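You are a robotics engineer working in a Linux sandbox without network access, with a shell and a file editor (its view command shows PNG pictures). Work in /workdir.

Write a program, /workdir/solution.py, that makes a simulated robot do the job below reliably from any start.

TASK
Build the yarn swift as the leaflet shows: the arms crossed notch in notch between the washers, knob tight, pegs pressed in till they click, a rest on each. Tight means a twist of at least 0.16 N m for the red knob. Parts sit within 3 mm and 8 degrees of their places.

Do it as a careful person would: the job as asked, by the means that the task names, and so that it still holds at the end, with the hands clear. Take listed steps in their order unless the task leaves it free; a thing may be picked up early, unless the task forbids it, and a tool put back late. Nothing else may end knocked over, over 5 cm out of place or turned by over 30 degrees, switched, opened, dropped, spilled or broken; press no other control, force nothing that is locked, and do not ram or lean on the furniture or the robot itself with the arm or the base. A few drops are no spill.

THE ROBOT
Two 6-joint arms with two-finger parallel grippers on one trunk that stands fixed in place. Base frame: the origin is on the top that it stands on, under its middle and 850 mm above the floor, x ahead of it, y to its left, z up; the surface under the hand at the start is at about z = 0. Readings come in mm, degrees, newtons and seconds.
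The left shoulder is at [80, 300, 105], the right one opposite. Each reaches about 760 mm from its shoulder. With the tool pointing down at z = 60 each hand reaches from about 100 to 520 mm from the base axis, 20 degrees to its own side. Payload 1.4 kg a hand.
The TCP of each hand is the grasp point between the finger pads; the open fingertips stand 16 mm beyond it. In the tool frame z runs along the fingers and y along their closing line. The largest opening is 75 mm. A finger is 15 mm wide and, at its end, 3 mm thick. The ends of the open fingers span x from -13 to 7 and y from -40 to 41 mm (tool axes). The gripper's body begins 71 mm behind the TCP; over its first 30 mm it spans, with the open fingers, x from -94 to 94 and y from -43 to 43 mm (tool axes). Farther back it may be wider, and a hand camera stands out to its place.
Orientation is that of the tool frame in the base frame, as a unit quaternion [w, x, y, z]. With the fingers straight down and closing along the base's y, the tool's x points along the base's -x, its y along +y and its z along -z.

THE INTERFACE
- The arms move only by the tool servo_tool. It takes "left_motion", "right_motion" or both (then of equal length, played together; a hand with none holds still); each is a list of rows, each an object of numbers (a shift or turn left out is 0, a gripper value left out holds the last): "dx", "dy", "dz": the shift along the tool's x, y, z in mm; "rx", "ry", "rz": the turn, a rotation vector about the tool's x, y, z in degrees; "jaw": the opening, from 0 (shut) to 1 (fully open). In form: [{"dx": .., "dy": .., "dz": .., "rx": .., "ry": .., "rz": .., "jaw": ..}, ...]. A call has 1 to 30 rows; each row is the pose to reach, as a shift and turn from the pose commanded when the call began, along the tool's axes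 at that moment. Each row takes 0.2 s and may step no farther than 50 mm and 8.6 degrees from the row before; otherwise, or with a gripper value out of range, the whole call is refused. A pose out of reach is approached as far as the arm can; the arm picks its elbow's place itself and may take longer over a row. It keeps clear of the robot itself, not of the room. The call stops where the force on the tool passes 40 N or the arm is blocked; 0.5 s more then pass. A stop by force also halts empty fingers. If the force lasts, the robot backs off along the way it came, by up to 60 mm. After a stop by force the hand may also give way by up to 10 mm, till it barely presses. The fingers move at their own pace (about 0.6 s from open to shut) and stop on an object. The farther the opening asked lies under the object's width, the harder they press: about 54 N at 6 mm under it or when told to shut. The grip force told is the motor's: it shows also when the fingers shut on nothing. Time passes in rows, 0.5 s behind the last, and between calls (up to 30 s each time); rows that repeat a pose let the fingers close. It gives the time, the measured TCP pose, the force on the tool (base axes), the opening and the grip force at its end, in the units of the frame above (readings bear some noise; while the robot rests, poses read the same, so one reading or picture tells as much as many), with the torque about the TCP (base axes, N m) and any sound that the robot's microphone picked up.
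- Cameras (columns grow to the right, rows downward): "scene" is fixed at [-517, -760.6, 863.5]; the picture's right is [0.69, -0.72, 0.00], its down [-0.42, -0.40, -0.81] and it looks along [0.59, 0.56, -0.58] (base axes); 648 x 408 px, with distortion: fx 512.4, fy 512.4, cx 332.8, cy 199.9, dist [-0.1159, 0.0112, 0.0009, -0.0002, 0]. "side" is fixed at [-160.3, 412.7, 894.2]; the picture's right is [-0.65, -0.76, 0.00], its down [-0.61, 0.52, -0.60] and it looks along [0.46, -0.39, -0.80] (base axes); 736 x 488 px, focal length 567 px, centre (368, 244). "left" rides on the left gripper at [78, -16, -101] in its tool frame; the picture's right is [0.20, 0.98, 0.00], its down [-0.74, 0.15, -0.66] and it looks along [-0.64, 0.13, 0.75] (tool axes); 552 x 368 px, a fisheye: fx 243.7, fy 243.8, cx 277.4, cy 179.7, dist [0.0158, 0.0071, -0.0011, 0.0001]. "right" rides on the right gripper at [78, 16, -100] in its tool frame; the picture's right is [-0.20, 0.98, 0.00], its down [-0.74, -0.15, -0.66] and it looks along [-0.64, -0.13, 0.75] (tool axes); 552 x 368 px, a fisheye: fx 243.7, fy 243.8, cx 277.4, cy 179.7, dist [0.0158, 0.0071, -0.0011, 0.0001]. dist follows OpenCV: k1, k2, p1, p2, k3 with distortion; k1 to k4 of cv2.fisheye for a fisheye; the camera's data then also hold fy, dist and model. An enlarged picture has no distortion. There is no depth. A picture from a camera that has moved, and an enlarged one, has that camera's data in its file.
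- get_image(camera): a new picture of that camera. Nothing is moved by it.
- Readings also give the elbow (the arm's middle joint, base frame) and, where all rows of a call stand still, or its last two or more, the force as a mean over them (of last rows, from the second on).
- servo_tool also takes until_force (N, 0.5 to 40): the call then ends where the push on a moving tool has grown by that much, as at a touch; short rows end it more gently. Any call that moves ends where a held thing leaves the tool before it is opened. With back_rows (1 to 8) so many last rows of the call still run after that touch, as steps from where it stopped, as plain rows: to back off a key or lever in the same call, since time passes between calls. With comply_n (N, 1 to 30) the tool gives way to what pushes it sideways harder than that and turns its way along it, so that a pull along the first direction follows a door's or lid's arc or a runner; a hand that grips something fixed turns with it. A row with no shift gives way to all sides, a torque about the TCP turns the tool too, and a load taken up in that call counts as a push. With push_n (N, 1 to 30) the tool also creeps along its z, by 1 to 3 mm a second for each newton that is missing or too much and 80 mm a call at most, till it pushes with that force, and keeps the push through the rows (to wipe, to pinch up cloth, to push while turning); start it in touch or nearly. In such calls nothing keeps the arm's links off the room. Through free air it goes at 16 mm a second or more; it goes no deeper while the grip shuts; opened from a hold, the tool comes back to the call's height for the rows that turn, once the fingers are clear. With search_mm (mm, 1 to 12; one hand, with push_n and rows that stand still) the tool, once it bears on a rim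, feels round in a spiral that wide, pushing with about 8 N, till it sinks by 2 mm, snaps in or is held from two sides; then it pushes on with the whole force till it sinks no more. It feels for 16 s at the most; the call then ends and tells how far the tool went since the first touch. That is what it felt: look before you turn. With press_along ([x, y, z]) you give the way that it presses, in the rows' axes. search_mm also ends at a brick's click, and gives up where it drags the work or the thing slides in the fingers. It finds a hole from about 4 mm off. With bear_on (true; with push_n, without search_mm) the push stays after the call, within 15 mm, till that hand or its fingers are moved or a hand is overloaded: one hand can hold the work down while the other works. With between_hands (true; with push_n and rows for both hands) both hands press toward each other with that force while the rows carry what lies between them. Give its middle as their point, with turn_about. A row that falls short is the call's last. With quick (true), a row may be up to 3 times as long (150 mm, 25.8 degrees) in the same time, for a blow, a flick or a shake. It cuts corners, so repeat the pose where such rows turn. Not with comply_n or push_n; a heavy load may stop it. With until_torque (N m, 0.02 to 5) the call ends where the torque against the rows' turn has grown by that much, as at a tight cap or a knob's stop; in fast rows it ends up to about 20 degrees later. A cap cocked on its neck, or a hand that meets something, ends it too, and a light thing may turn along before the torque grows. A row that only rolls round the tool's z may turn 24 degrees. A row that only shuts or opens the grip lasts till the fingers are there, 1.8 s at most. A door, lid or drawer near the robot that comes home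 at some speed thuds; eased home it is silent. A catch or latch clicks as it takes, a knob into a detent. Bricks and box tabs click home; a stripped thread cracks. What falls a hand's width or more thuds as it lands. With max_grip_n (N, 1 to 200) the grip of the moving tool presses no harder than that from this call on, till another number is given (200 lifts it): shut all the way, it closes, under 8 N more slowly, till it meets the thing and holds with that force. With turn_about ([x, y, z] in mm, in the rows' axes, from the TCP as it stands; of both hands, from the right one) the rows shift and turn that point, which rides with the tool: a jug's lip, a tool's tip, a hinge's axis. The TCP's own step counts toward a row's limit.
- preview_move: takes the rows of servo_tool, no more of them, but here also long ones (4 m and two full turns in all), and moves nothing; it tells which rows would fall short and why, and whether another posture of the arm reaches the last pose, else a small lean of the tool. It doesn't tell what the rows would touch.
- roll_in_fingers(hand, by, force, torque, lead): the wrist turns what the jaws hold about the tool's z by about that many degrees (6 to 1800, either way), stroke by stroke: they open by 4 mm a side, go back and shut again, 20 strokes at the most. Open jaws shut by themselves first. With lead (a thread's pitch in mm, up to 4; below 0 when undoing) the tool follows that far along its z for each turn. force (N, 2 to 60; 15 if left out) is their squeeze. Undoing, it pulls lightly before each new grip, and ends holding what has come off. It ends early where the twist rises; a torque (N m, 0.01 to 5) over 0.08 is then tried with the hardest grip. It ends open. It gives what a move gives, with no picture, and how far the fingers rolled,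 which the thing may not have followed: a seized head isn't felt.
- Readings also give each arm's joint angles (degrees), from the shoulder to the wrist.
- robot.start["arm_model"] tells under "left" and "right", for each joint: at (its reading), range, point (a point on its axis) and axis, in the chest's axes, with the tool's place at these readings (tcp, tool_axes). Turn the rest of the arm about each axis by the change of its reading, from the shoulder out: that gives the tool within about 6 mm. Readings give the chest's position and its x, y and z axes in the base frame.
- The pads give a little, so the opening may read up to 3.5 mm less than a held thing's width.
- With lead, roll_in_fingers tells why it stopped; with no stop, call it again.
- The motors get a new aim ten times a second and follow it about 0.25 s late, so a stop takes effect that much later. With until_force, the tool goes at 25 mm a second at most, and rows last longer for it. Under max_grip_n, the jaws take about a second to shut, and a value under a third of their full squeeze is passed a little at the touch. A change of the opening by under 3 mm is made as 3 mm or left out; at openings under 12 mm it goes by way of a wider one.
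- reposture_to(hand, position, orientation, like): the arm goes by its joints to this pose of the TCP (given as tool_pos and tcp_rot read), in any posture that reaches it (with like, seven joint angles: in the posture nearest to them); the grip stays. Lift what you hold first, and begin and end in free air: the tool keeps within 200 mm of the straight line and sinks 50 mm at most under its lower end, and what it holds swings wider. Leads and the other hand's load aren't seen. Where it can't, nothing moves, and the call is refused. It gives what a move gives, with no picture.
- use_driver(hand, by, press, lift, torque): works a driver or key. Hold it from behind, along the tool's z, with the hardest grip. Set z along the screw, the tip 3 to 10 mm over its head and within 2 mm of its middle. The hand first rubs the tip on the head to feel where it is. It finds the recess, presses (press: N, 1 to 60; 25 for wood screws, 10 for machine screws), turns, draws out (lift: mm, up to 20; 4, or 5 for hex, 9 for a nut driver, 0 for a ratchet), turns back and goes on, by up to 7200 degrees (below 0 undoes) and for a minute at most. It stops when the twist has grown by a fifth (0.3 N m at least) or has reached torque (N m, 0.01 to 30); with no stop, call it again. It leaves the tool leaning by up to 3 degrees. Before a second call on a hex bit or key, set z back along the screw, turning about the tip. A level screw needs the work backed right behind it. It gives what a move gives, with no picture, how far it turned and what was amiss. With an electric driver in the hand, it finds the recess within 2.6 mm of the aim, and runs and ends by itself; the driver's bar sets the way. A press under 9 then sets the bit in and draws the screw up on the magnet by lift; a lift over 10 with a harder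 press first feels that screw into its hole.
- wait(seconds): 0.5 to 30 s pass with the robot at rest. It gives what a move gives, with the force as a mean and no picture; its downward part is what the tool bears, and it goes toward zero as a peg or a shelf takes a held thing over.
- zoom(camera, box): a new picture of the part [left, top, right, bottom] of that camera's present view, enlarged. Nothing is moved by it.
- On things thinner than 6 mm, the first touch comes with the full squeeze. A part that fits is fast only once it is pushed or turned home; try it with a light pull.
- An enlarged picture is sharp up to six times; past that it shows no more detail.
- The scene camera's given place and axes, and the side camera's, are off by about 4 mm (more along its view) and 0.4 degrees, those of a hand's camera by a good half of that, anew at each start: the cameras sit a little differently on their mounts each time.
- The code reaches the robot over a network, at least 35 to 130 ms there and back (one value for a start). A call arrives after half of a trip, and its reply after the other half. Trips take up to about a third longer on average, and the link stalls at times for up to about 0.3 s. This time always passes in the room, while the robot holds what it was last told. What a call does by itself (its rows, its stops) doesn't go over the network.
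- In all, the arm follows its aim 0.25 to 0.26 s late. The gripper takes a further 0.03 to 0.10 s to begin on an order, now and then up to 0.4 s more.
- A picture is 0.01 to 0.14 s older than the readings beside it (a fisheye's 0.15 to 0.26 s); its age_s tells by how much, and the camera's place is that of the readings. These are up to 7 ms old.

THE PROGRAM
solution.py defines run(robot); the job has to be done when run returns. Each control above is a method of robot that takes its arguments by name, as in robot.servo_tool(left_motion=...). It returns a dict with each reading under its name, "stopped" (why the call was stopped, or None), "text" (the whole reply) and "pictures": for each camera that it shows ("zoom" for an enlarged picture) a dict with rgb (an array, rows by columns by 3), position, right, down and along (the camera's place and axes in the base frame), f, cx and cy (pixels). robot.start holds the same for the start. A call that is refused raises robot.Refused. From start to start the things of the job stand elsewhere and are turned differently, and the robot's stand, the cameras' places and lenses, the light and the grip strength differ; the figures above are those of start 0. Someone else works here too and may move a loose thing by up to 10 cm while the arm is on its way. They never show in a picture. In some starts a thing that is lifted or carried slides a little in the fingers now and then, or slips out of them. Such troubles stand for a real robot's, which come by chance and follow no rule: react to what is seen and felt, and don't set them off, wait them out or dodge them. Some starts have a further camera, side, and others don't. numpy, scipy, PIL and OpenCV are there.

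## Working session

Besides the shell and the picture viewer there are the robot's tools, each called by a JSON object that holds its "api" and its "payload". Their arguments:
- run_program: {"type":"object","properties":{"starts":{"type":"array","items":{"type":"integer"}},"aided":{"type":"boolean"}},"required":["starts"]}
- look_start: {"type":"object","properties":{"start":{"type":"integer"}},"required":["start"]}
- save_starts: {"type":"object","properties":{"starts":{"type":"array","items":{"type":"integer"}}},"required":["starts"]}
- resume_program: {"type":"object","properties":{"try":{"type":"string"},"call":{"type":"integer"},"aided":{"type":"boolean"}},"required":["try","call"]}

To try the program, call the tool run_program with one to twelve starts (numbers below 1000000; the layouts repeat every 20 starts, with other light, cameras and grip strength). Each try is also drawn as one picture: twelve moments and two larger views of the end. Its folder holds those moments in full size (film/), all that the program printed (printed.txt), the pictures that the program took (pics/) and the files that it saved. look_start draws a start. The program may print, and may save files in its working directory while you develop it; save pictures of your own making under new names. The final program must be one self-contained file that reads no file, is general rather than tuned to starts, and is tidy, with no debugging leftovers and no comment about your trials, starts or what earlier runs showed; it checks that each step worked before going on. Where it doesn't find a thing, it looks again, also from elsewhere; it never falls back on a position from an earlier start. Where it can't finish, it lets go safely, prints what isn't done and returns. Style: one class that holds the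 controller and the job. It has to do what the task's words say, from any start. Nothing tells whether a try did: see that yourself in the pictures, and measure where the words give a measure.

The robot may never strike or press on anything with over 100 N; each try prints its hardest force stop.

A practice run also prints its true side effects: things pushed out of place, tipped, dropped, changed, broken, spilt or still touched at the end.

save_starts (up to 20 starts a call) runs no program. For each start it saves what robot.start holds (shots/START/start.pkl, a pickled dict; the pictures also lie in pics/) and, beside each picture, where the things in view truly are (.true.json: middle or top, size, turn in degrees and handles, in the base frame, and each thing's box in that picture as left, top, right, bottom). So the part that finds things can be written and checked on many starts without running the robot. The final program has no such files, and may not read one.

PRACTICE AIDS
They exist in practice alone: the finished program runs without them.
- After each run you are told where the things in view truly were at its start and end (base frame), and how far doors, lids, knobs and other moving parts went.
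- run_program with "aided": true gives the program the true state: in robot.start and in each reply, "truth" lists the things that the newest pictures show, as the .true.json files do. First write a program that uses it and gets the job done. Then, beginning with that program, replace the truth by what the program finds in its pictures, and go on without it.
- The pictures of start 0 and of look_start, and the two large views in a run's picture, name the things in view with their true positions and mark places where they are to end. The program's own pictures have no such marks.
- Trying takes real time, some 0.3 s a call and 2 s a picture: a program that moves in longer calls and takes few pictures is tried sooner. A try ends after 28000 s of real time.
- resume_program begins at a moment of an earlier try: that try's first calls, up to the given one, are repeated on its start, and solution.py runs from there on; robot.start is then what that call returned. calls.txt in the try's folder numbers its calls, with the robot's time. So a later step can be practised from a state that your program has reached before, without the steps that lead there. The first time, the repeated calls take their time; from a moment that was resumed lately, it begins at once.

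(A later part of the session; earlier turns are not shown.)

```bash
cd /workdir && cat src/core.py
```

```text
"""Builds the yarn swift: washer, crossed arms, washer, knob, four pegs, four rests.

Lengths are in mm and angles in degrees; poses are 4x4 matrices. The parts are
found by colour in the hand cameras and measured by fitting their edges. The same
fits tell how far the joints lie from their readings.
"""
from itertools import count, product, takewhile
from types import SimpleNamespace as Bag

import cv2
import numpy as np
from scipy.linalg import block_diag
from scipy.spatial import cKDTree
from scipy.spatial.transform import Rotation

inv, norm = np.linalg.inv, np.linalg.norm


def frame(at=(0, 0, 0), turn=(0, 0, 0)):
    """The pose with this position and rotation vector."""
    pose = np.eye(4)
    pose[:3, :3] = cv2.Rodrigues(np.radians(np.array(turn, float)))[0]
    pose[:3, 3] = at
    return pose


def turn_of(pose):
    return Rotation.from_matrix(pose[:3, :3]).as_rotvec(degrees=True)


def carried(pose, points):
    """Points as placed by one pose, or by each of a stack of poses."""
    return np.asarray(points) @ np.swapaxes(pose[..., :3, :3], -1, -2) + (
        pose[:3, 3] if pose.ndim == 2 else pose[:, None, :3, 3])


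def nudged(pose, shift=(0, 0, 0), turn=(0, 0, 0), about=None):
    """The pose turned about a point (its own origin by default), then shifted."""
    about = pose[:3, 3] if about is None else np.asarray(about, float)
    return frame(about + shift, turn) @ frame(-about) @ pose


def pointing(at, yaw, lean):
    """A tool pose with the fingers down, leaning towards the heading yaw."""
    return frame(at, (0, 0, yaw)) @ frame(turn=(0, 180 - lean, 0))


def heading(vector):
    return np.degrees(np.arctan2(vector[1], vector[0]))


def wrapped(angle, period=360):
    return (angle + period / 2) % period - period / 2


def slant(pose):
    return np.degrees(np.arccos(np.clip(pose[2, 2], -1, 1)))


def segment(a, b, gap=1.5):
    """Edge samples along a line, each a point and its tangent."""
    a, b = np.array(a, float), np.array(b, float)
    size = max(2, round(norm(b - a) / gap))
    along = (np.arange(size)[:, None] + .5) / size
    return np.hstack([a + (b - a) * along, np.tile((b - a) / norm(b - a), (size, 1))])


def circle(radius, z, x=0):
    angle = np.linspace(0, 2 * np.pi, int(np.clip(5 * radius, 24, 160)), endpoint=False)
    cos, sin, flat = np.cos(angle), np.sin(angle), 0 * angle
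    return np.c_[x + radius * cos, radius * sin, flat + z, -sin, cos, flat]


def ring(radius, z):
    return circle(radius, z)[::int(np.clip(5 * radius, 24, 160)) // 8, :3]


def turned_shape(profile, bore=0, slack=.15):
    """A round part, given by (radius, height) corners from its foot up; its edges lie within slack of that."""
    radii, heights = np.array(profile, float).T
    rims = profile + [(bore, 0), (bore, heights[-1])] * bool(bore)

    def inside(p):
        return np.hypot(p[..., 0], p[..., 1]) < np.interp(p[..., 2], heights, radii) - .25

    wide, edges = radii.max(), np.vstack([circle(r, z) for r, z in rims])
    skin = [circle(np.interp(z, heights, radii), z)[::6, :3] for z in np.arange(0, heights[-1], 6)]
    return Bag(edges=edges, skin=np.vstack([edges[::4, :3], *skin]), profile=profile, inside=inside, slack=slack,
               low=np.array([-wide, -wide, 0]), high=np.array([wide, wide, heights[-1]]))


def arm_shape(notch_up):
    """A swift arm along x, with its notch, its bore and its two peg holes."""
    side = [(-130, 0), (130, 0), (130, 18), (15.4, 18), (15.4, 8.85), (-15.4, 8.85), (-15.4, 18), (-130, 18)]
    holes = [(5.5, 0, 0), (5.5, 8.85, 0)] + [(4.2, z, x) for z in (0, 18) for x in (-112, 112)]
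    edges = [circle(*hole) for hole in holes]
    for (x0, z0), (x1, z1) in zip(side, side[1:] + side[:1]):
        edges += [segment((x0, y, z0), (x1, y, z1), 2.5) for y in (-15, 15)]
        edges += [segment((x0, -15, z0), (x0, 15, z0), 2)]
    edges = np.vstack(edges)
    if not notch_up:
        edges = edges * [1, 1, -1, 1, 1, -1] + [0, 0, 18, 0, 0, 0]

    def inside(p):
        return (np.abs(p[..., 0]) > 15.6) | ((p[..., 2] if notch_up else 18 - p[..., 2]) < 8.6)

    return Bag(edges=edges, skin=np.array(list(product(range(-130, 131, 10), (-15, 0, 15), (0, 18))), float),
               profile=[], inside=inside, slack=.15, low=np.array([-130, -15, 0]), high=np.array([130, 15, 18]))


def gripper_shape(opening):
    """The gripper in the tool frame: the outline of its fingertips, its skin and the space that it hides."""
    outline = [((6.7, 2.8, 13.5), (6.55, 6.4, -6)), ((6.6, 2.1, 15.1), (6.25, .9, 15)),
               ((4.9, -.1, 14.85), (-3.4, -.1, 14.8)), ((-5.8, -.1, 13.3), (-17.6, -.1, 0))]
    edges = [segment(*[(x, side * (opening / 2 + y), z) for x, y, z in ends], gap=1)
             for ends in outline for side in (-1, 1)]

    def thickness(back):
        return 3.5 + .19 * back + .25 * np.maximum(back - 35, 0)

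    def inside(p):
        back, out = 16 - p[..., 2], np.abs(p[..., 1]) - opening / 2
        return (back > 85) | ((out > -.8) & (out < thickness(back)) & (p[..., 0] > -6.5 - .9 * back))

    skin = [(x, side * (opening / 2 + out), 16 - back) for back in (0, 8, 18, 30, 45, 60) for side in (-1, 1)
            for out in (0, thickness(back)) for x in np.linspace(6.5, -4.5 - .9 * back, 2 + back // 12)]
    skin += product(np.linspace(-94, 10, 7), np.linspace(-43, 43, 6), (-71, -105, -140))
    skin += product((40, 60, 80, 100), np.linspace(-43, 43, 6), (-80, -110))
    return Bag(edges=np.vstack(edges), skin=np.array(skin), profile=[], inside=inside, slack=.15,
               low=np.array([-80, -opening / 2 - 35, -110]), high=np.array([8, opening / 2 + 35, 16.5]))


def kind(shape, colour, spread, body, around=(), guides=((0, 0, 0),), **handling):
    """A kind of part.

    Its colour is (log red/green, log blue/green, log brightness), seen at the body points and not at
    those around. The guides are its points that must line up when it is put on. For handling: the jaws
    span its width at the point spot, depth beyond the TCP, coming from rise above at one of the leans.
    """
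    return Bag(shape=shape, colour=np.array(colour), spread=np.array(spread), body=np.array(body, float),
               around=np.array(around, float).reshape(-1, 3), guides=guides, **handling)


ARM = dict(body=[(0, 0, 14), (-112, 0, 18), (112, 0, 18)], guides=[(-30, 0, 0), (30, 0, 0)],
           width=30, spot=(33, 0, 10), depth=10, rise=22, leans=(25, 32, 39), squeeze=200)
KINDS = {
    'base': kind(turned_shape([(70, 1), (70.2, 8.5), (66.3, 11), (66, 14), (20, 15), (18, 49), (17, 50), (5, 50),
                               (5, 86), (4, 87.5), (4, 99), (3, 101)]),
                 (.36, -.47, 4.8), (.11, .12, .6), [(0, 0, 30), *ring(58, 12), *ring(35, 12)], ring(84, 5)),
    'washer': kind(turned_shape([(16, 0), (16, 9)], bore=5.45),
                   (.02, -.05, 5.45), (.07, .1, .35), ring(11, 8), ring(25, 5),
                   width=32, spot=(0, 0, 7.5), depth=10.5, rise=16, leans=(25, 32, 18, 39), squeeze=30),
    'dark arm': kind(arm_shape(notch_up=True), (.36, -.25, 4.4), (.13, .13, .6), **ARM),
    'pale arm': kind(arm_shape(notch_up=False), (.13, -.27, 5.3), (.1, .14, .4), **ARM),
    'knob': kind(turned_shape([(10, 0), (10, 7), (14.4, 7.8), (14.4, 19.6), (11.85, 22.8)], slack=.55),
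                 (1., -.05, 4.4), (.35, .13, .7), ring(8, 12), ring(26, 12),
                 width=29, spot=(0, 0, 13.5), depth=6, rise=26, leans=(25, 32, 18, 39), squeeze=30),
    'peg': kind(turned_shape([(3, 0), (3.9, 1.5), (3.9, 11), (6.95, 11), (6.95, 92), (3.5, 99)]),
                (.45, -.6, 4.4), (.13, .16, .7), [(0, 0, z) for z in (50, 16, 28, 40, 62, 74, 86, 94)],
                [(0, 0, -8), (0, 0, 114), *[(0, y, z) for y in (-14, 14) for z in (30, 55, 80)]],
                width=14, spot=(0, 0, 80), depth=4, rise=36, leans=(15, 22, 29), squeeze=200),
    'rest': kind(turned_shape([(19, 0), (19, 9), (11.5, 16)], bore=7.6),
                 (-.75, -.04, 4.6), (.35, .13, .7), ring(14, 9), ring(28, 6),
                 width=38, spot=(0, 0, 7.5), depth=10.5, rise=22, leans=(22, 29, 36), squeeze=30),
}
```

```bash
cd /workdir && cat src/see.py
```

```text
class SwiftBuilder:
    JOINTS = [0, 1, 3, 4, 5, 6]
    COUNT = {'washer': 2, 'peg': 4, 'rest': 4}
    BOARD, RACK = 8, 17
    SIGHT = 400

    def __init__(self, robot):
        self.robot = robot
        self.now, self.heard = robot.start, ''
        self.left, self.right = self.new_hand('left'), self.new_hand('right')
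        self.parts, self.numbers = [], count()

    def new_hand(self, side):
        model, chest = self.now['arm_model'][side], np.array(self.now['chest position'])
        zero, limits, points, axes = (np.array(model[key], float)[self.JOINTS]
                                      for key in ('at', 'range', 'point', 'axis'))
        tool = frame(model['tcp'] + chest, Rotation.from_matrix(np.array(model['tool_axes']).T).as_rotvec(degrees=True))
        hand = Bag(side=side, zero=zero, limits=limits, points=points + chest, axes=axes / norm(axes, axis=1)[:, None],
                   tool=tool, bias=np.zeros(9), seen_at=zero, held=None)
        causes = block_diag(np.diag([.5, .7, .8, 2.5, 2, 2.5]), 2 * np.eye(3))
        causes[6:, :6] = -self.forward(hand, zero)[1][:3] @ causes[:6, :6]
        hand.doubt = causes @ causes.T
        hand.foot = hand.points[0] * [1, 1, 0]
        self.take_stock(hand)
        hand.mount = hand.told_mount = inv(hand.aim) @ self.camera_pose(self.now['pictures'][side])
        hand.first_view = self.view_of(hand, self.now['pictures'][side])
        return hand

    # Kinematics

    def read(self, hand, name):
        return np.array(self.now[f'{hand.side}_{name}'], float)

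    def read_pose(self, hand):
        turn = Rotation.from_quat(np.roll(self.read(hand, 'tcp_rot'), -1)).as_rotvec(degrees=True)
        return frame(self.read(hand, 'tool_pos'), turn)

    @staticmethod
    def forward(hand, joints):
        """The tool's pose at these joint angles, and its shift and turn per degree of each joint."""
        link, points, axes = np.eye(4), [], []
        for point, axis, angle in zip(hand.points, hand.axes, joints - hand.zero):
            points.append(carried(link, point))
            axes.append(link[:3, :3] @ axis)
            link = link @ frame(point, axis * angle) @ frame(-point)
        tool = link @ hand.tool
        return tool, np.hstack([np.radians(np.cross(axes, tool[:3, 3] - points)), axes]).T

    def true_tool(self, hand, joints):
        """Like forward, but with the bias: six joint offsets and a shift of the whole arm."""
        tool, rates = self.forward(hand, joints + hand.bias[:6])
        return frame(hand.bias[6:]) @ tool, np.hstack([rates, np.eye(6, 3)])

    def solve(self, hand, pose, joints=None):
        """The joint angles that come nearest to a pose."""
        joints = hand.zero if joints is None else joints
        weight = np.array([1, 1, 1, 3.5, 3.5, 3.5]) ** 2
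        for _ in range(40):
            tool, rates = self.forward(hand, joints)
            miss = np.r_[pose[:3, 3] - tool[:3, 3], turn_of(pose @ inv(tool))]
            if np.abs(miss).max() < .002:
                break
            step = np.linalg.solve(rates.T * weight @ rates + .01 * np.eye(6), rates.T * weight @ miss)
            joints = joints + step * min(1, 25 / np.abs(step).max())
        return joints

    # Pictures

    @staticmethod
    def camera_pose(picture):
        axes = np.array([picture['right'], picture['down'], picture['along']], float).T
        return frame(picture['position'], Rotation.from_matrix(axes).as_rotvec(degrees=True))

    def view_of(self, hand, picture):
        joints = self.solve(hand, self.camera_pose(picture) @ inv(hand.told_mount))
        drift = .1 + .003 * min(norm(joints - hand.seen_at), 80)
        hand.doubt, hand.seen_at = hand.doubt + drift ** 2 * np.eye(9), joints
        return Bag(hand=hand, joints=joints, image=cv2.GaussianBlur(picture['rgb'].astype(np.float32), (0, 0), .7),
                   focal=np.array([picture['f'], picture.get('fy', picture['f'])]),
                   centre=np.array([picture['cx'], picture['cy']]),
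                   fisheye=picture['dist'] if picture.get('model') == 'fisheye' else None,
                   fingers=Bag(shape=gripper_shape(float(self.read(hand, 'width'))), pose=np.eye(4), hand=hand,
                               parent=None))

    def parent_in_camera(self, view, part=None):
        """Takes points of the frame that a part's pose is given in (room or tool) to the camera's frame."""
        if part is not None and part.hand is view.hand:
            return inv(view.hand.mount)
        return inv(self.true_tool(view.hand, view.joints)[0] @ view.hand.mount)

    @staticmethod
    def project(view, points):
        across, depth = points[..., :2], points[..., 2:]
        if view.fisheye is None:
            return across / np.maximum(depth, 1) * view.focal + view.centre
        off = norm(across, axis=-1, keepdims=True) + 1e-9
        angle = np.arctan2(off, depth)
        return across / off * angle * np.polyval([*view.fisheye[::-1], 1], angle ** 2) * view.focal + view.centre

    @staticmethod
    def colours(image, pixels):
        pixels = pixels.astype(np.float32)
        return cv2.remap(image, pixels[..., 0], pixels[..., 1], cv2.INTER_LINEAR, borderMode=cv2.BORDER_REPLICATE)

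    def contrast(self, image, pixels, step):
        """The relative change of colour from one side of these pixels to the other."""
        a, b = self.colours(image, pixels + step), self.colours(image, pixels - step)
        return norm(a - b, axis=-1) / (100 + (a + b).mean(axis=(-1, -2), keepdims=True)[..., 0] / 2)

    def in_picture(self, view, points, margin=4):
        pixels = self.project(view, points)
        return ((pixels > margin).all(-1) & (pixels < np.array(view.image.shape[1::-1]) - 1 - margin).all(-1)
                & (points[..., 2] > .48 * norm(points, axis=-1)))

    def hidden(self, view, points, parts):
        """Which points of the camera's frame lie behind one of these parts."""
        covered = np.zeros(len(points), bool)
        for part in parts:
            back = inv(self.parent_in_camera(view, part) @ part.pose)
            eye, rays = back[:3, 3], points @ back[:3, :3].T + 1e-9
            walls = (np.array([part.shape.low + .2, part.shape.high - .2])[:, None] - eye) / rays
            enter, leave = walls.min(0).max(1).clip(0), walls.max(0).min(1).clip(None, 1)
            hit = np.flatnonzero((enter < leave) & ~covered)
            depths = np.linspace(enter[hit], leave[hit], 40)
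            covered[hit] = part.shape.inside(eye + depths[..., None] * rays[hit]).any(0)
        return covered

    def outline(self, view, part, others=()):
        """The edge samples of a part that should be in sight, in its own frame."""
        placed = self.parent_in_camera(view, part) @ part.pose
        eye, edges = inv(placed)[:3, 3], [part.shape.edges]
        for (r0, z0), (r1, z1) in zip(part.shape.profile, part.shape.profile[1:]):
            if z1 - z0 > 2:
                graze = (r0 + (r1 - r0) * (eye[2] - z0) / (z1 - z0)) / np.hypot(*eye[:2])
                for side in (-1, 1) if abs(graze) < 1 else ():
                    angle = np.arctan2(eye[1], eye[0]) + side * np.arccos(graze)
                    ends = [(r * np.cos(angle), r * np.sin(angle), z) for r, z in ((r0, z0), (r1, z1))]
                    edges.append(segment(*ends))
        edges = np.vstack(edges)
        edges = edges[self.in_picture(view, carried(placed, edges[:, :3]))]
        if part is view.fingers:
            return edges
        blockers = [view.fingers, part] + [other for other in others if other is not part]
        return edges[~self.hidden(view, carried(placed, edges[:, :3]), blockers)]

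    def traced(self, view, placed, edges):
        """Edge samples as pixels, with their normals in the picture."""
        pixels = self.project(view, carried(placed, edges[:, :3]))
        along = self.project(view, carried(placed, edges[:, :3] + .2 * edges[:, 3:])) - pixels
        return pixels, along[..., ::-1] * [1, -1] / (norm(along, axis=-1, keepdims=True) + 1e-9)

    def edge_scores(self, view, placements, edges, blur):
        """How well the edge samples lie on edges of the picture under each placement."""
        edges = edges[::len(edges) // 150 + 1]
        pixels, normals = self.traced(view, placements, edges)
        image = cv2.GaussianBlur(view.image, (0, 0), blur / 2)
        return np.tanh(self.contrast(image, pixels, normals * blur) / .2).mean(-1)

    def nearest_edges(self, view, pixels, normals, span):
        """How far along its normal each sample finds an edge, and how clear that edge is."""
        offsets = np.arange(-span - 1, span + 1.01, .5)
        change = self.contrast(view.image, pixels[:, None] + normals[:, None] * offsets[:, None], normals[:, None])
        before, peak, after = change[:, :-2], change[:, 1:-1], change[:, 2:]
        clear = np.where((peak > before) & (peak >= after), np.tanh(np.maximum(peak - .02, 0) / .08), 0)
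        best = np.arange(len(pixels)), (clear * np.exp(-(offsets[1:-1] / span) ** 2)).argmax(1)
        bend = np.minimum(before[best] - 2 * peak[best] + after[best], -1e-9)
        return offsets[1:-1][best[1]] + np.clip(.25 * (before[best] - after[best]) / bend, -.5, .5), clear[best]

    def lineage(self, part):
        return [part] + (self.lineage(part.parent) if part.parent else [])

    def family(self, part):
        """A part and all that is mounted on it, parents first."""
        return [part] + [kin for child in self.parts if child.parent is part for kin in self.family(child)]

    def fit(self, view, watched, others=(), spans=(3, 2, 1.5, 1, .7, .7)):
        """Fits the joints' bias and the parts' poses to the picture; each part's play bounds its move.

        Sets part.match, the share of its outline that was found, and part.seen, that outline's size.
        """
        roots = {id(root): root for root in (self.lineage(part)[-1] for part in watched)}
        parts = [part for root in roots.values() for part in self.family(root)]
        hand, starts, bias = view.hand, [part.pose for part in parts], view.hand.bias
        prior = block_diag(inv(hand.doubt), *[np.diag(np.array(part.play, float) ** -2) for part in parts])
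        change, columns = np.zeros(len(prior)), {id(part): slice(6 * i + 9, 6 * i + 15) for i, part in enumerate(parts)}
        for part in parts:
            if part.parent:
                seat = part.parent.pose @ part.seat
                change[columns[id(part)]] = *(part.pose - seat)[:3, 3], *turn_of(part.pose @ inv(seat))
        for number, span in enumerate(spans):
            if number % 3 == 0:
                outlines = [self.outline(view, part, {id(other): other for other in [*watched, *others]}.values())
                            for part in watched]
            tool, rates = self.true_tool(hand, view.joints)
            rows, misses, weights, scales = [np.zeros((0, len(prior)))], [[]], [[]], [[]]
            for part, edges in zip(watched, outlines):
                part.seen, part.match = len(edges), 0
                if not len(edges):
                    continue
                parent, points = self.parent_in_camera(view, part), carried(part.pose, edges[:, :3])
                pixels, normals = self.traced(view, parent @ part.pose, edges)
                pull = np.stack([((self.project(view, carried(parent, points + .1 * axis)) - pixels) * normals).sum(1)
                                 for axis in np.eye(3)], 1) / .1
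                per_mm = np.median(norm(pull, axis=1))
                miss, clear = self.nearest_edges(view, pixels, normals, max(1.5, span * per_mm))
                part.match = np.mean((clear > .2) & (np.abs(miss) < .7 + part.shape.slack * per_mm))
                row = np.zeros((len(edges), len(prior)))
                for kin in self.lineage(part):
                    row[:, columns[id(kin)]] = np.c_[pull, np.radians(np.cross(points - kin.pose[:3, 3], pull))]
                if part.hand is not hand:
                    row[:, :9] = -np.c_[pull, np.radians(np.cross(points - tool[:3, 3], pull))] @ rates
                rows.append(row)
                misses.append(miss)
                weights.append(clear / (.6 + (.1 + part.shape.slack) * per_mm) ** 2)
                scales.append(np.full(len(edges), max(.4, max(span / 3, part.shape.slack) * per_mm)))
            rows, misses, weights, scales = (np.concatenate(x) for x in (rows, misses, weights, scales))
            step = np.zeros(len(prior))
            for _ in range(6):
                trust = weights / (1 + ((misses - rows @ step) / scales) ** 2)
                knowledge = prior + rows.T * trust @ rows
                step = np.linalg.solve(knowledge, rows.T * trust @ misses - prior @ change)
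            change += step
            hand.bias = bias + change[:9]
            for part, start, move in zip(parts, starts, change[9:].reshape(-1, 6)):
                part.pose = nudged(part.parent.pose @ part.seat if part.parent else start, move[:3], move[3:])
        hand.doubt = inv(knowledge)[:9, :9]

    def calibrate(self, view):
        """Corrects the camera's place on the hand by where the open fingertips are seen."""
        hand, fingers = view.hand, view.fingers
        across = np.arange(-4.8, 4.9, .8)
        placements = np.array([frame(shift) @ inv(hand.mount) for shift in product(across, across, range(-10, 11, 2))])
        fingers.pose = hand.mount @ placements[self.edge_scores(view, placements, fingers.shape.edges, 2.5).argmax()]
        fingers.play = (3, 3, 3, .01, .01, .01)
        self.fit(view, [fingers], spans=(1, 1, .6, .6))
        if fingers.match > .7:
            hand.mount = inv(fingers.pose) @ hand.mount
```

```bash
cd /workdir && cat src/find.py src/move.py
```

```text
    # Finding and following the parts

    RESTING = (10, 10, .5, .5, .5, 10)
    HELD = (2, .6, 2, .7, 4, .7)

    def new_part(self, name, pose):
        return Bag(number=next(self.numbers), name=name, shape=KINDS[name].shape, pose=pose, attitude=pose,
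                   play=self.RESTING, hand=None, parent=None, seat=None, match=0, seen=0)

    def loose(self, name=None):
        return [part for part in self.parts
                if part.parent is None and part.hand is None and name in (None, part.name)]

    def mounted(self, *names):
        return [part for part in self.parts if part.parent is not None and (not names or part.name in names)]

    def place(self, part, pose):
        """Gives a part a new pose; what is mounted on it goes along."""
        move = pose @ inv(part.pose)
        for kin in self.family(part):
            kin.pose = move @ kin.pose

    def spin_cross(self, angle):
        self.place(self.base, nudged(self.base.pose, turn=(0, 0, angle)))

    def level(self, part):
        yaw = heading((part.pose @ inv(part.attitude))[:, 0])
        self.place(part, nudged(part.attitude, (part.pose - part.attitude)[:3, 3] * [1, 1, 0], (0, 0, yaw)))

    def sweep(self, view, part, signs, shifts=((0,), (0,), (0,)), turns=((0,), (0,), (0,)), about=None):
        """Gives a part that move, out of a grid, which lays the outlines of these signs best on the picture."""
        outlines = [(sign.pose, self.outline(view, sign, self.in_sight(view))) for sign in signs]
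        edges = np.vstack([np.c_[carried(pose, e[:, :3]), e[:, 3:] @ pose[:3, :3].T] for pose, e in outlines])
        if len(edges) < 20:
            return
        parent = self.parent_in_camera(view, part)
        moves = np.array([nudged(np.eye(4), move[:3], move[3:], part.pose[:3, 3] if about is None else about)
                          for move in product(*shifts, *turns)])
        blur = max(1.3, .8 * view.focal[0] / np.median(norm(carried(parent, edges[:, :3]), axis=1)))
        travel = norm(carried(moves, edges[::10, :3]) - edges[::10, :3], axis=-1).mean(1)
        best = np.argmax(self.edge_scores(view, parent @ moves, edges, blur) - .003 * travel)
        self.place(part, moves[best] @ part.pose)

    def in_sight(self, view):
        return [part for part in self.parts if (part.hand is None or part.hand is view.hand) and self.in_picture(
            view, carried(self.parent_in_camera(view, part) @ part.pose, part.shape.skin[::5])).any()]

    def nearby(self, view, distance):
        return [part for part in self.in_sight(view) if norm(
            carried(self.parent_in_camera(view, part) @ part.pose, part.shape.skin), axis=1).min() < distance]

    def track(self, view, reach, only):
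        """Finds these parts again within reach of where they were; each one's match tells if it is there."""
        hand, grid = view.hand, np.linspace(-reach, reach, 2 * round(reach / 1.2) + 1)
        before = {part.number: part.pose for part in self.parts}
        parts = [part for part in self.in_sight(view) if part in only]
        for part in self.parts:
            part.match = part.seen = 0
        for part in parts:
            if part.hand is hand:
                self.sweep(view, part, [part], (np.arange(-5, 6), (-1, 0, 1), np.arange(-5, 6)),
                           ((0,), np.arange(-6, 7, 2), (0,)), about=np.zeros(3))
            elif part.parent is None:
                self.level(part)
                signs = [kin for kin in self.family(part) if kin is part or reach < 5 or kin.name in ('washer', 'knob')]
                yaws = np.arange(-3, 4, 1.5) if 'arm' in part.name else (0,)
                self.sweep(view, part, signs, (grid, grid, (0,)), ((0,), (0,), yaws))
        self.track_cross(view, [part for part in parts if part.parent], min(reach, 12))
        bias, doubt, starts = hand.bias, hand.doubt, [part.pose for part in self.parts]
        self.fit(view, parts, self.in_sight(view))
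        found = [part for part in parts if self.matches(part)]
        if len(found) < len(parts):
            hand.bias, hand.doubt = bias, doubt
            for part, start in zip(self.parts, starts):
                part.pose = start
            self.fit(view, found, self.in_sight(view))
        for part in self.parts:
            if not self.is_there(self.lineage(part)[-1]):
                part.pose = before[part.number]

    def track_cross(self, view, parts, reach):
        """Finds how the mounted arms have swung and dipped, and how the pegs lean."""
        arms, dips = [part for part in parts if 'arm' in part.name], np.arange(-4.5, 4.6, .5)
        if arms:
            self.sweep(view, self.base, arms, turns=((0,), (0,), np.arange(-reach - 2, reach + 2.1, .5)))
            self.sweep(view, self.mounted('dark arm')[0], arms, turns=(dips, dips, (-1, -.5, 0, .5, 1)))
        for peg in parts:
            if peg.name == 'peg':
                self.sweep(view, peg, [peg], turns=(dips, dips, (0,)))

    @staticmethod
    def matches(part):
        return part.seen > 20 and part.match > .5

    def is_there(self, part):
        """Whether the last look showed the part where it is thought to be; the base may also show by its cross."""
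        return self.matches(part) or part.name == 'base' and any(
            arm.seen > 100 and arm.match > .7 for arm in self.mounted('dark arm', 'pale arm'))

    def likeness(self, view, name):
        """For each pixel, how much it looks like this kind of part; for an arm, like one of its holes."""
        image, marks = view.image, 1
        if 'arm' in name:
            image = cv2.morphologyEx(image, cv2.MORPH_CLOSE, cv2.getStructuringElement(cv2.MORPH_ELLIPSE, (19, 19)))
            marks = np.clip((1 - view.image.sum(-1) / (image.sum(-1) + 1) - .15) / .25, 0, 1)
        red, green, blue = np.moveaxis(np.log(image + 8), -1, 0)
        colour = np.stack([red - green, blue - green, (red + green + blue) / 3], -1)
        alike = np.exp(-(((colour - KINDS[name].colour) / KINDS[name].spread) ** 2).sum(-1) / 4) * marks
        return cv2.dilate(alike.astype(np.float32), np.ones((7, 7) if 'arm' in name else (1, 1)))

    def attitudes(self, name):
        """The ways in which a part may rest, over the origin."""
        if 'arm' in name:
            return [frame((0, 0, self.BOARD), (0, 0, yaw)) for yaw in range(0, 180, 2)]
        return [frame((0, 0, {'base': 0, 'peg': self.RACK}.get(name, self.BOARD)))]

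    def candidates(self, view, name, most):
        """The likeliest poses for parts of this kind that are not known yet."""
        alike, room, sort = self.likeness(view, name), self.parent_in_camera(view), KINDS[name]

        def seen_at(points):
            points = carried(room, points.reshape(-1, 3)).reshape(points.shape)
            return self.colours(alike, self.project(view, points)) * self.in_picture(view, points, 0)

        table = np.dstack([*np.mgrid[90:540:3, -600:600:3], np.zeros((150, 400))])
        table = table[:, np.abs(table[0, :, 1] - inv(room)[1, 3]) < self.SIGHT]
        ranked = []
        for attitude in self.attitudes(name):
            points = carried(attitude, np.vstack([sort.body, sort.around]))
            spots = table[seen_at(table + points[0]) > .3]
            if len(spots):
                values = seen_at(spots[:30000, None] + points)
                around = values[:, len(sort.body):].sum(1) / max(1, len(sort.around))
                scores = values[:, :len(sort.body)].mean(1) - around
                ranked += [(score, spot, attitude) for score, spot in zip(scores, spots) if score > .35]
        found, taken = [], []
        for _, spot, attitude in sorted(ranked, key=lambda entry: -entry[0]):
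            if len(found) < most and all(norm(spot - other) > 20 for other in taken):
                taken.append(spot)
                part = self.new_part(name, frame(spot) @ attitude)
                body = carried(room @ part.pose, sort.body)
                if self.hidden(view, body, self.in_sight(view) + found).mean() < .5:
                    found.append(part)
        return found

    def discover(self, view, names):
        """Adds to the known parts those of these kinds that the picture shows."""
        new = {name: self.candidates(view, name, self.missing(name) + 2) for name in names if self.missing(name)}
        self.parts += [part for parts in new.values() for part in parts]
        self.track(view, 7, self.nearby(view, self.SIGHT))
        for name, parts in new.items():
            for part in sorted(parts, key=lambda part: part.match * np.sqrt(part.seen)):
                if self.missing(name) < 0 or not self.is_there(part):
                    self.parts.remove(part)

    def missing(self, name):
        return self.COUNT.get(name, 1) - sum(part.name == name for part in self.parts)
    # Moving

    BAND = np.array([.37, .75, 1, .8, .72, .65])  # how far friction lets each joint trail its aim
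    STIFFNESS = np.array([80, 80, 80, 10, 10, 10])  # N m per radian

    def joints(self, hand):
        return self.solve(hand, self.read_pose(hand), self.read(hand, 'joint angles')[self.JOINTS])

    def tool(self, hand):
        return self.true_tool(hand, self.joints(hand))[0]

    def joints_for(self, hand, pose, near=None):
        """The readings at which the tool truly has this pose."""
        return self.solve(hand, frame(-hand.bias[6:]) @ pose, near) - hand.bias[:6]

    def take_stock(self, hand):
        """Starts the aim afresh from where the arm is."""
        hand.aim, hand.goal, hand.lead, hand.trim = self.read_pose(hand), self.joints(hand), np.zeros(6), np.zeros(6)

    def command(self, hand, aims, jaw=None, **options):
        """Plays these aims, cut into rows; tells whether they ran to their end."""
        path, pace, self.heard = [hand.aim], 2.5 if options.get('quick') else 1, ''
        for aim in aims:
            last, step = path[-1], inv(path[-1]) @ aim
            rows = int(max(norm(step[:3, 3]) / 45, norm(turn_of(step)) / 8.4) / pace) + 1
            path += [last @ frame(step[:3, 3] * row / rows, turn_of(step) * row / rows) for row in range(1, rows + 1)]
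        while len(path) > 1:
            steps = list(takewhile(lambda step: norm(turn_of(step)) < 155, inv(hand.aim) @ np.array(path[1:31])))
            rows = [dict(zip(('dx', 'dy', 'dz', 'rx', 'ry', 'rz'), map(float, [*step[:3, 3], *turn_of(step)])))
                    for step in steps]
            if jaw is not None:
                rows[0]['jaw'] = jaw / 75
            self.now = self.robot.servo_tool(**{f'{hand.side}_motion': rows}, **options)
            self.heard += str(self.now.get('heard') or '')
            path = path[len(rows):]
            hand.aim = path[0]
            if 'measured' in (self.now['stopped'] or '') or 'out of reach' in self.now['text']:
                self.take_stock(hand)
                return False
        return True

    def drive(self, hand, path, push=0, **options):
        """Goes through these joint angles, leading each joint by its friction, and rests there."""
        aims = []
        for joints in path:
            hand.lead, hand.goal = np.clip(hand.lead + 3 * (joints - hand.goal), -self.BAND, self.BAND), joints
            torques = -push * np.degrees(self.forward(hand, joints)[1][2]) / 1000
            aims.append(self.forward(hand, joints + hand.lead + hand.trim + np.degrees(torques / self.STIFFNESS))[0])
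        return self.command(hand, aims + aims[-1:], **options)

    def follow(self, hand, poses, **options):
        path = [hand.goal]
        for pose in poses:
            path.append(self.joints_for(hand, pose, path[-1]))
        return self.drive(hand, path[1:], **options)

    def meant(self, hand):
        """The pose that the tool was last sent to."""
        return self.true_tool(hand, hand.goal)[0]

    def slide(self, hand, shift, pace=2.5, **options):
        """Shifts the tool along a straight line; returns how far above its goal it ends."""
        start, rows = self.meant(hand), int(norm(shift) / pace) + 1
        self.follow(hand, [nudged(start, np.array(shift) * row / rows) for row in range(1, rows + 1)], **options)
        return self.tool(hand)[2, 3] - start[2, 3] - shift[2]

    def swing(self, hand, about, angle, pace, drop=0, **options):
        """Turns the tool round an upright axis, by pace degrees a row."""
        start, shares = self.meant(hand), np.linspace(0, 1, int(abs(angle) / pace) + 2)[1:]
        return self.follow(hand, [nudged(start, (0, 0, -drop * share), (0, 0, angle * share), about)
                                  for share in shares], **options)

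    def settle(self, hand, pose, within=.6):
        """Comes to rest at a pose from above, every joint against its friction as in a descent."""
        joints = self.joints_for(hand, pose, hand.goal)
        back = self.joints_for(hand, nudged(pose, (0, 0, 8)), joints) - joints
        back += np.where(back > -.05, 1, -1) * [1, 1.7, 1.7, 1.7, 1.7, 1.4]
        for gain in (.9, .6, .6, .5, .5):
            self.drive(hand, [joints + back * share for share in (.5, 1, 1, .83, .66, .5, .37, .24, .13, .06, 0)])
            if self.off_by(hand, pose) < within:
                return
            hand.trim = np.clip(hand.trim + gain * (joints - self.joints(hand)), -2, 2)

    def off_by(self, hand, pose):
        """How far the fingertips, or what they hold, lie beside where they would be with the tool at this pose."""
        points = [(0, 0, 10)] if hand.held is None else carried(hand.held.pose, KINDS[hand.held.name].guides)
        return norm((carried(self.tool(hand), points) - carried(pose, points)) * [1, 1, .3], axis=1).max()

    def set_jaws(self, hand, opening, squeeze=200):
        self.command(hand, [hand.aim] * 3, jaw=opening, max_grip_n=squeeze)

    # Planning

    def obstacles(self, ignored=()):
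        skins = [carried(part.pose, part.shape.skin) for part in self.parts if part.hand is None and part not in ignored]
        return cKDTree(np.vstack([np.full((1, 3), 1e4), *skins]))

    def within_reach(self, hand, pose):
        joints = self.joints_for(hand, pose)
        margin = min((joints - hand.limits[:, 0]).min(), (hand.limits[:, 1] - joints).min())
        camera = carried(pose, hand.mount[:3, 3]) - hand.foot
        return (margin > 4 and np.abs(self.true_tool(hand, joints)[0] - pose).max() < .1
                and norm(camera[:2]) > 110 and abs(joints[4] - 90) < 65)

    def best_stance(self, hand, options, rise, skin, ignored=()):
        """Out of (cost, pose) options, the best that stays in reach and clear up to this far above the pose."""
        obstacles, best = self.obstacles(ignored), (np.inf, None)
        for cost, pose in sorted(options, key=lambda option: option[0]):
            if cost >= best[0]:
                break
            poses = [nudged(pose, (0, 0, up)) for up in (rise, 0, rise / 2)]
            gap = obstacles.query(carried(np.array(poses), skin), distance_upper_bound=22)[0].min()
            cost += (max(0, 22 - gap) / 7) ** 2
            if gap > 2 and cost < best[0] and all(self.within_reach(hand, each) for each in poses[:2]):
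                best = cost, pose
        return best

    def turned_from_radial(self, hand, pose):
        return wrapped(heading(-pose[:3, 0]) - heading(pose[:3, 3] - hand.foot))

    def travel(self, hand, pose, opening=None):
        """Goes to a pose through free air, in an arch as high as the things in between demand."""
        skin = gripper_shape(opening or float(self.read(hand, 'width'))).skin
        if hand.held:
            skin = np.vstack([skin, carried(hand.held.pose, hand.held.shape.skin)])
        start, end, obstacles = hand.goal, self.joints_for(hand, pose), self.obstacles()

        def arch(height, edge, steps):
            share = np.linspace(0, 1, steps + 1)[1:, None]
            across = np.clip((share - edge / 2) / (1 - edge), 0, 1)
            lift = height * np.sin(np.pi / 2 * np.minimum(1, np.minimum(share, 1 - share) / .3))
            return start + (end - start) * across + lift * [0, -1, 0, 0, 0, 0]

        def risk(route):
            points = carried(np.array([self.true_tool(hand, joints)[0] for joints in arch(*route, 24)]), skin)
            gaps = np.minimum(obstacles.query(points, distance_upper_bound=35)[0], points[..., 2] - self.BOARD).min(1)
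            return (np.maximum(35 - gaps, 0) ** 3).sum() + 100 * route[0]

        route = min([(0, 0), *product((6, 12, 20, 30), (.2, .45))], key=risk)
        steps = int(np.abs(end - start).max() / 6.5 + route[0] / 3) + 3
        if not self.drive(hand, arch(*route, steps), jaw=opening):
            self.drive(hand, [hand.goal + np.array([0, -6, 0, 0, 0, 0])])
            return False
        return True
```

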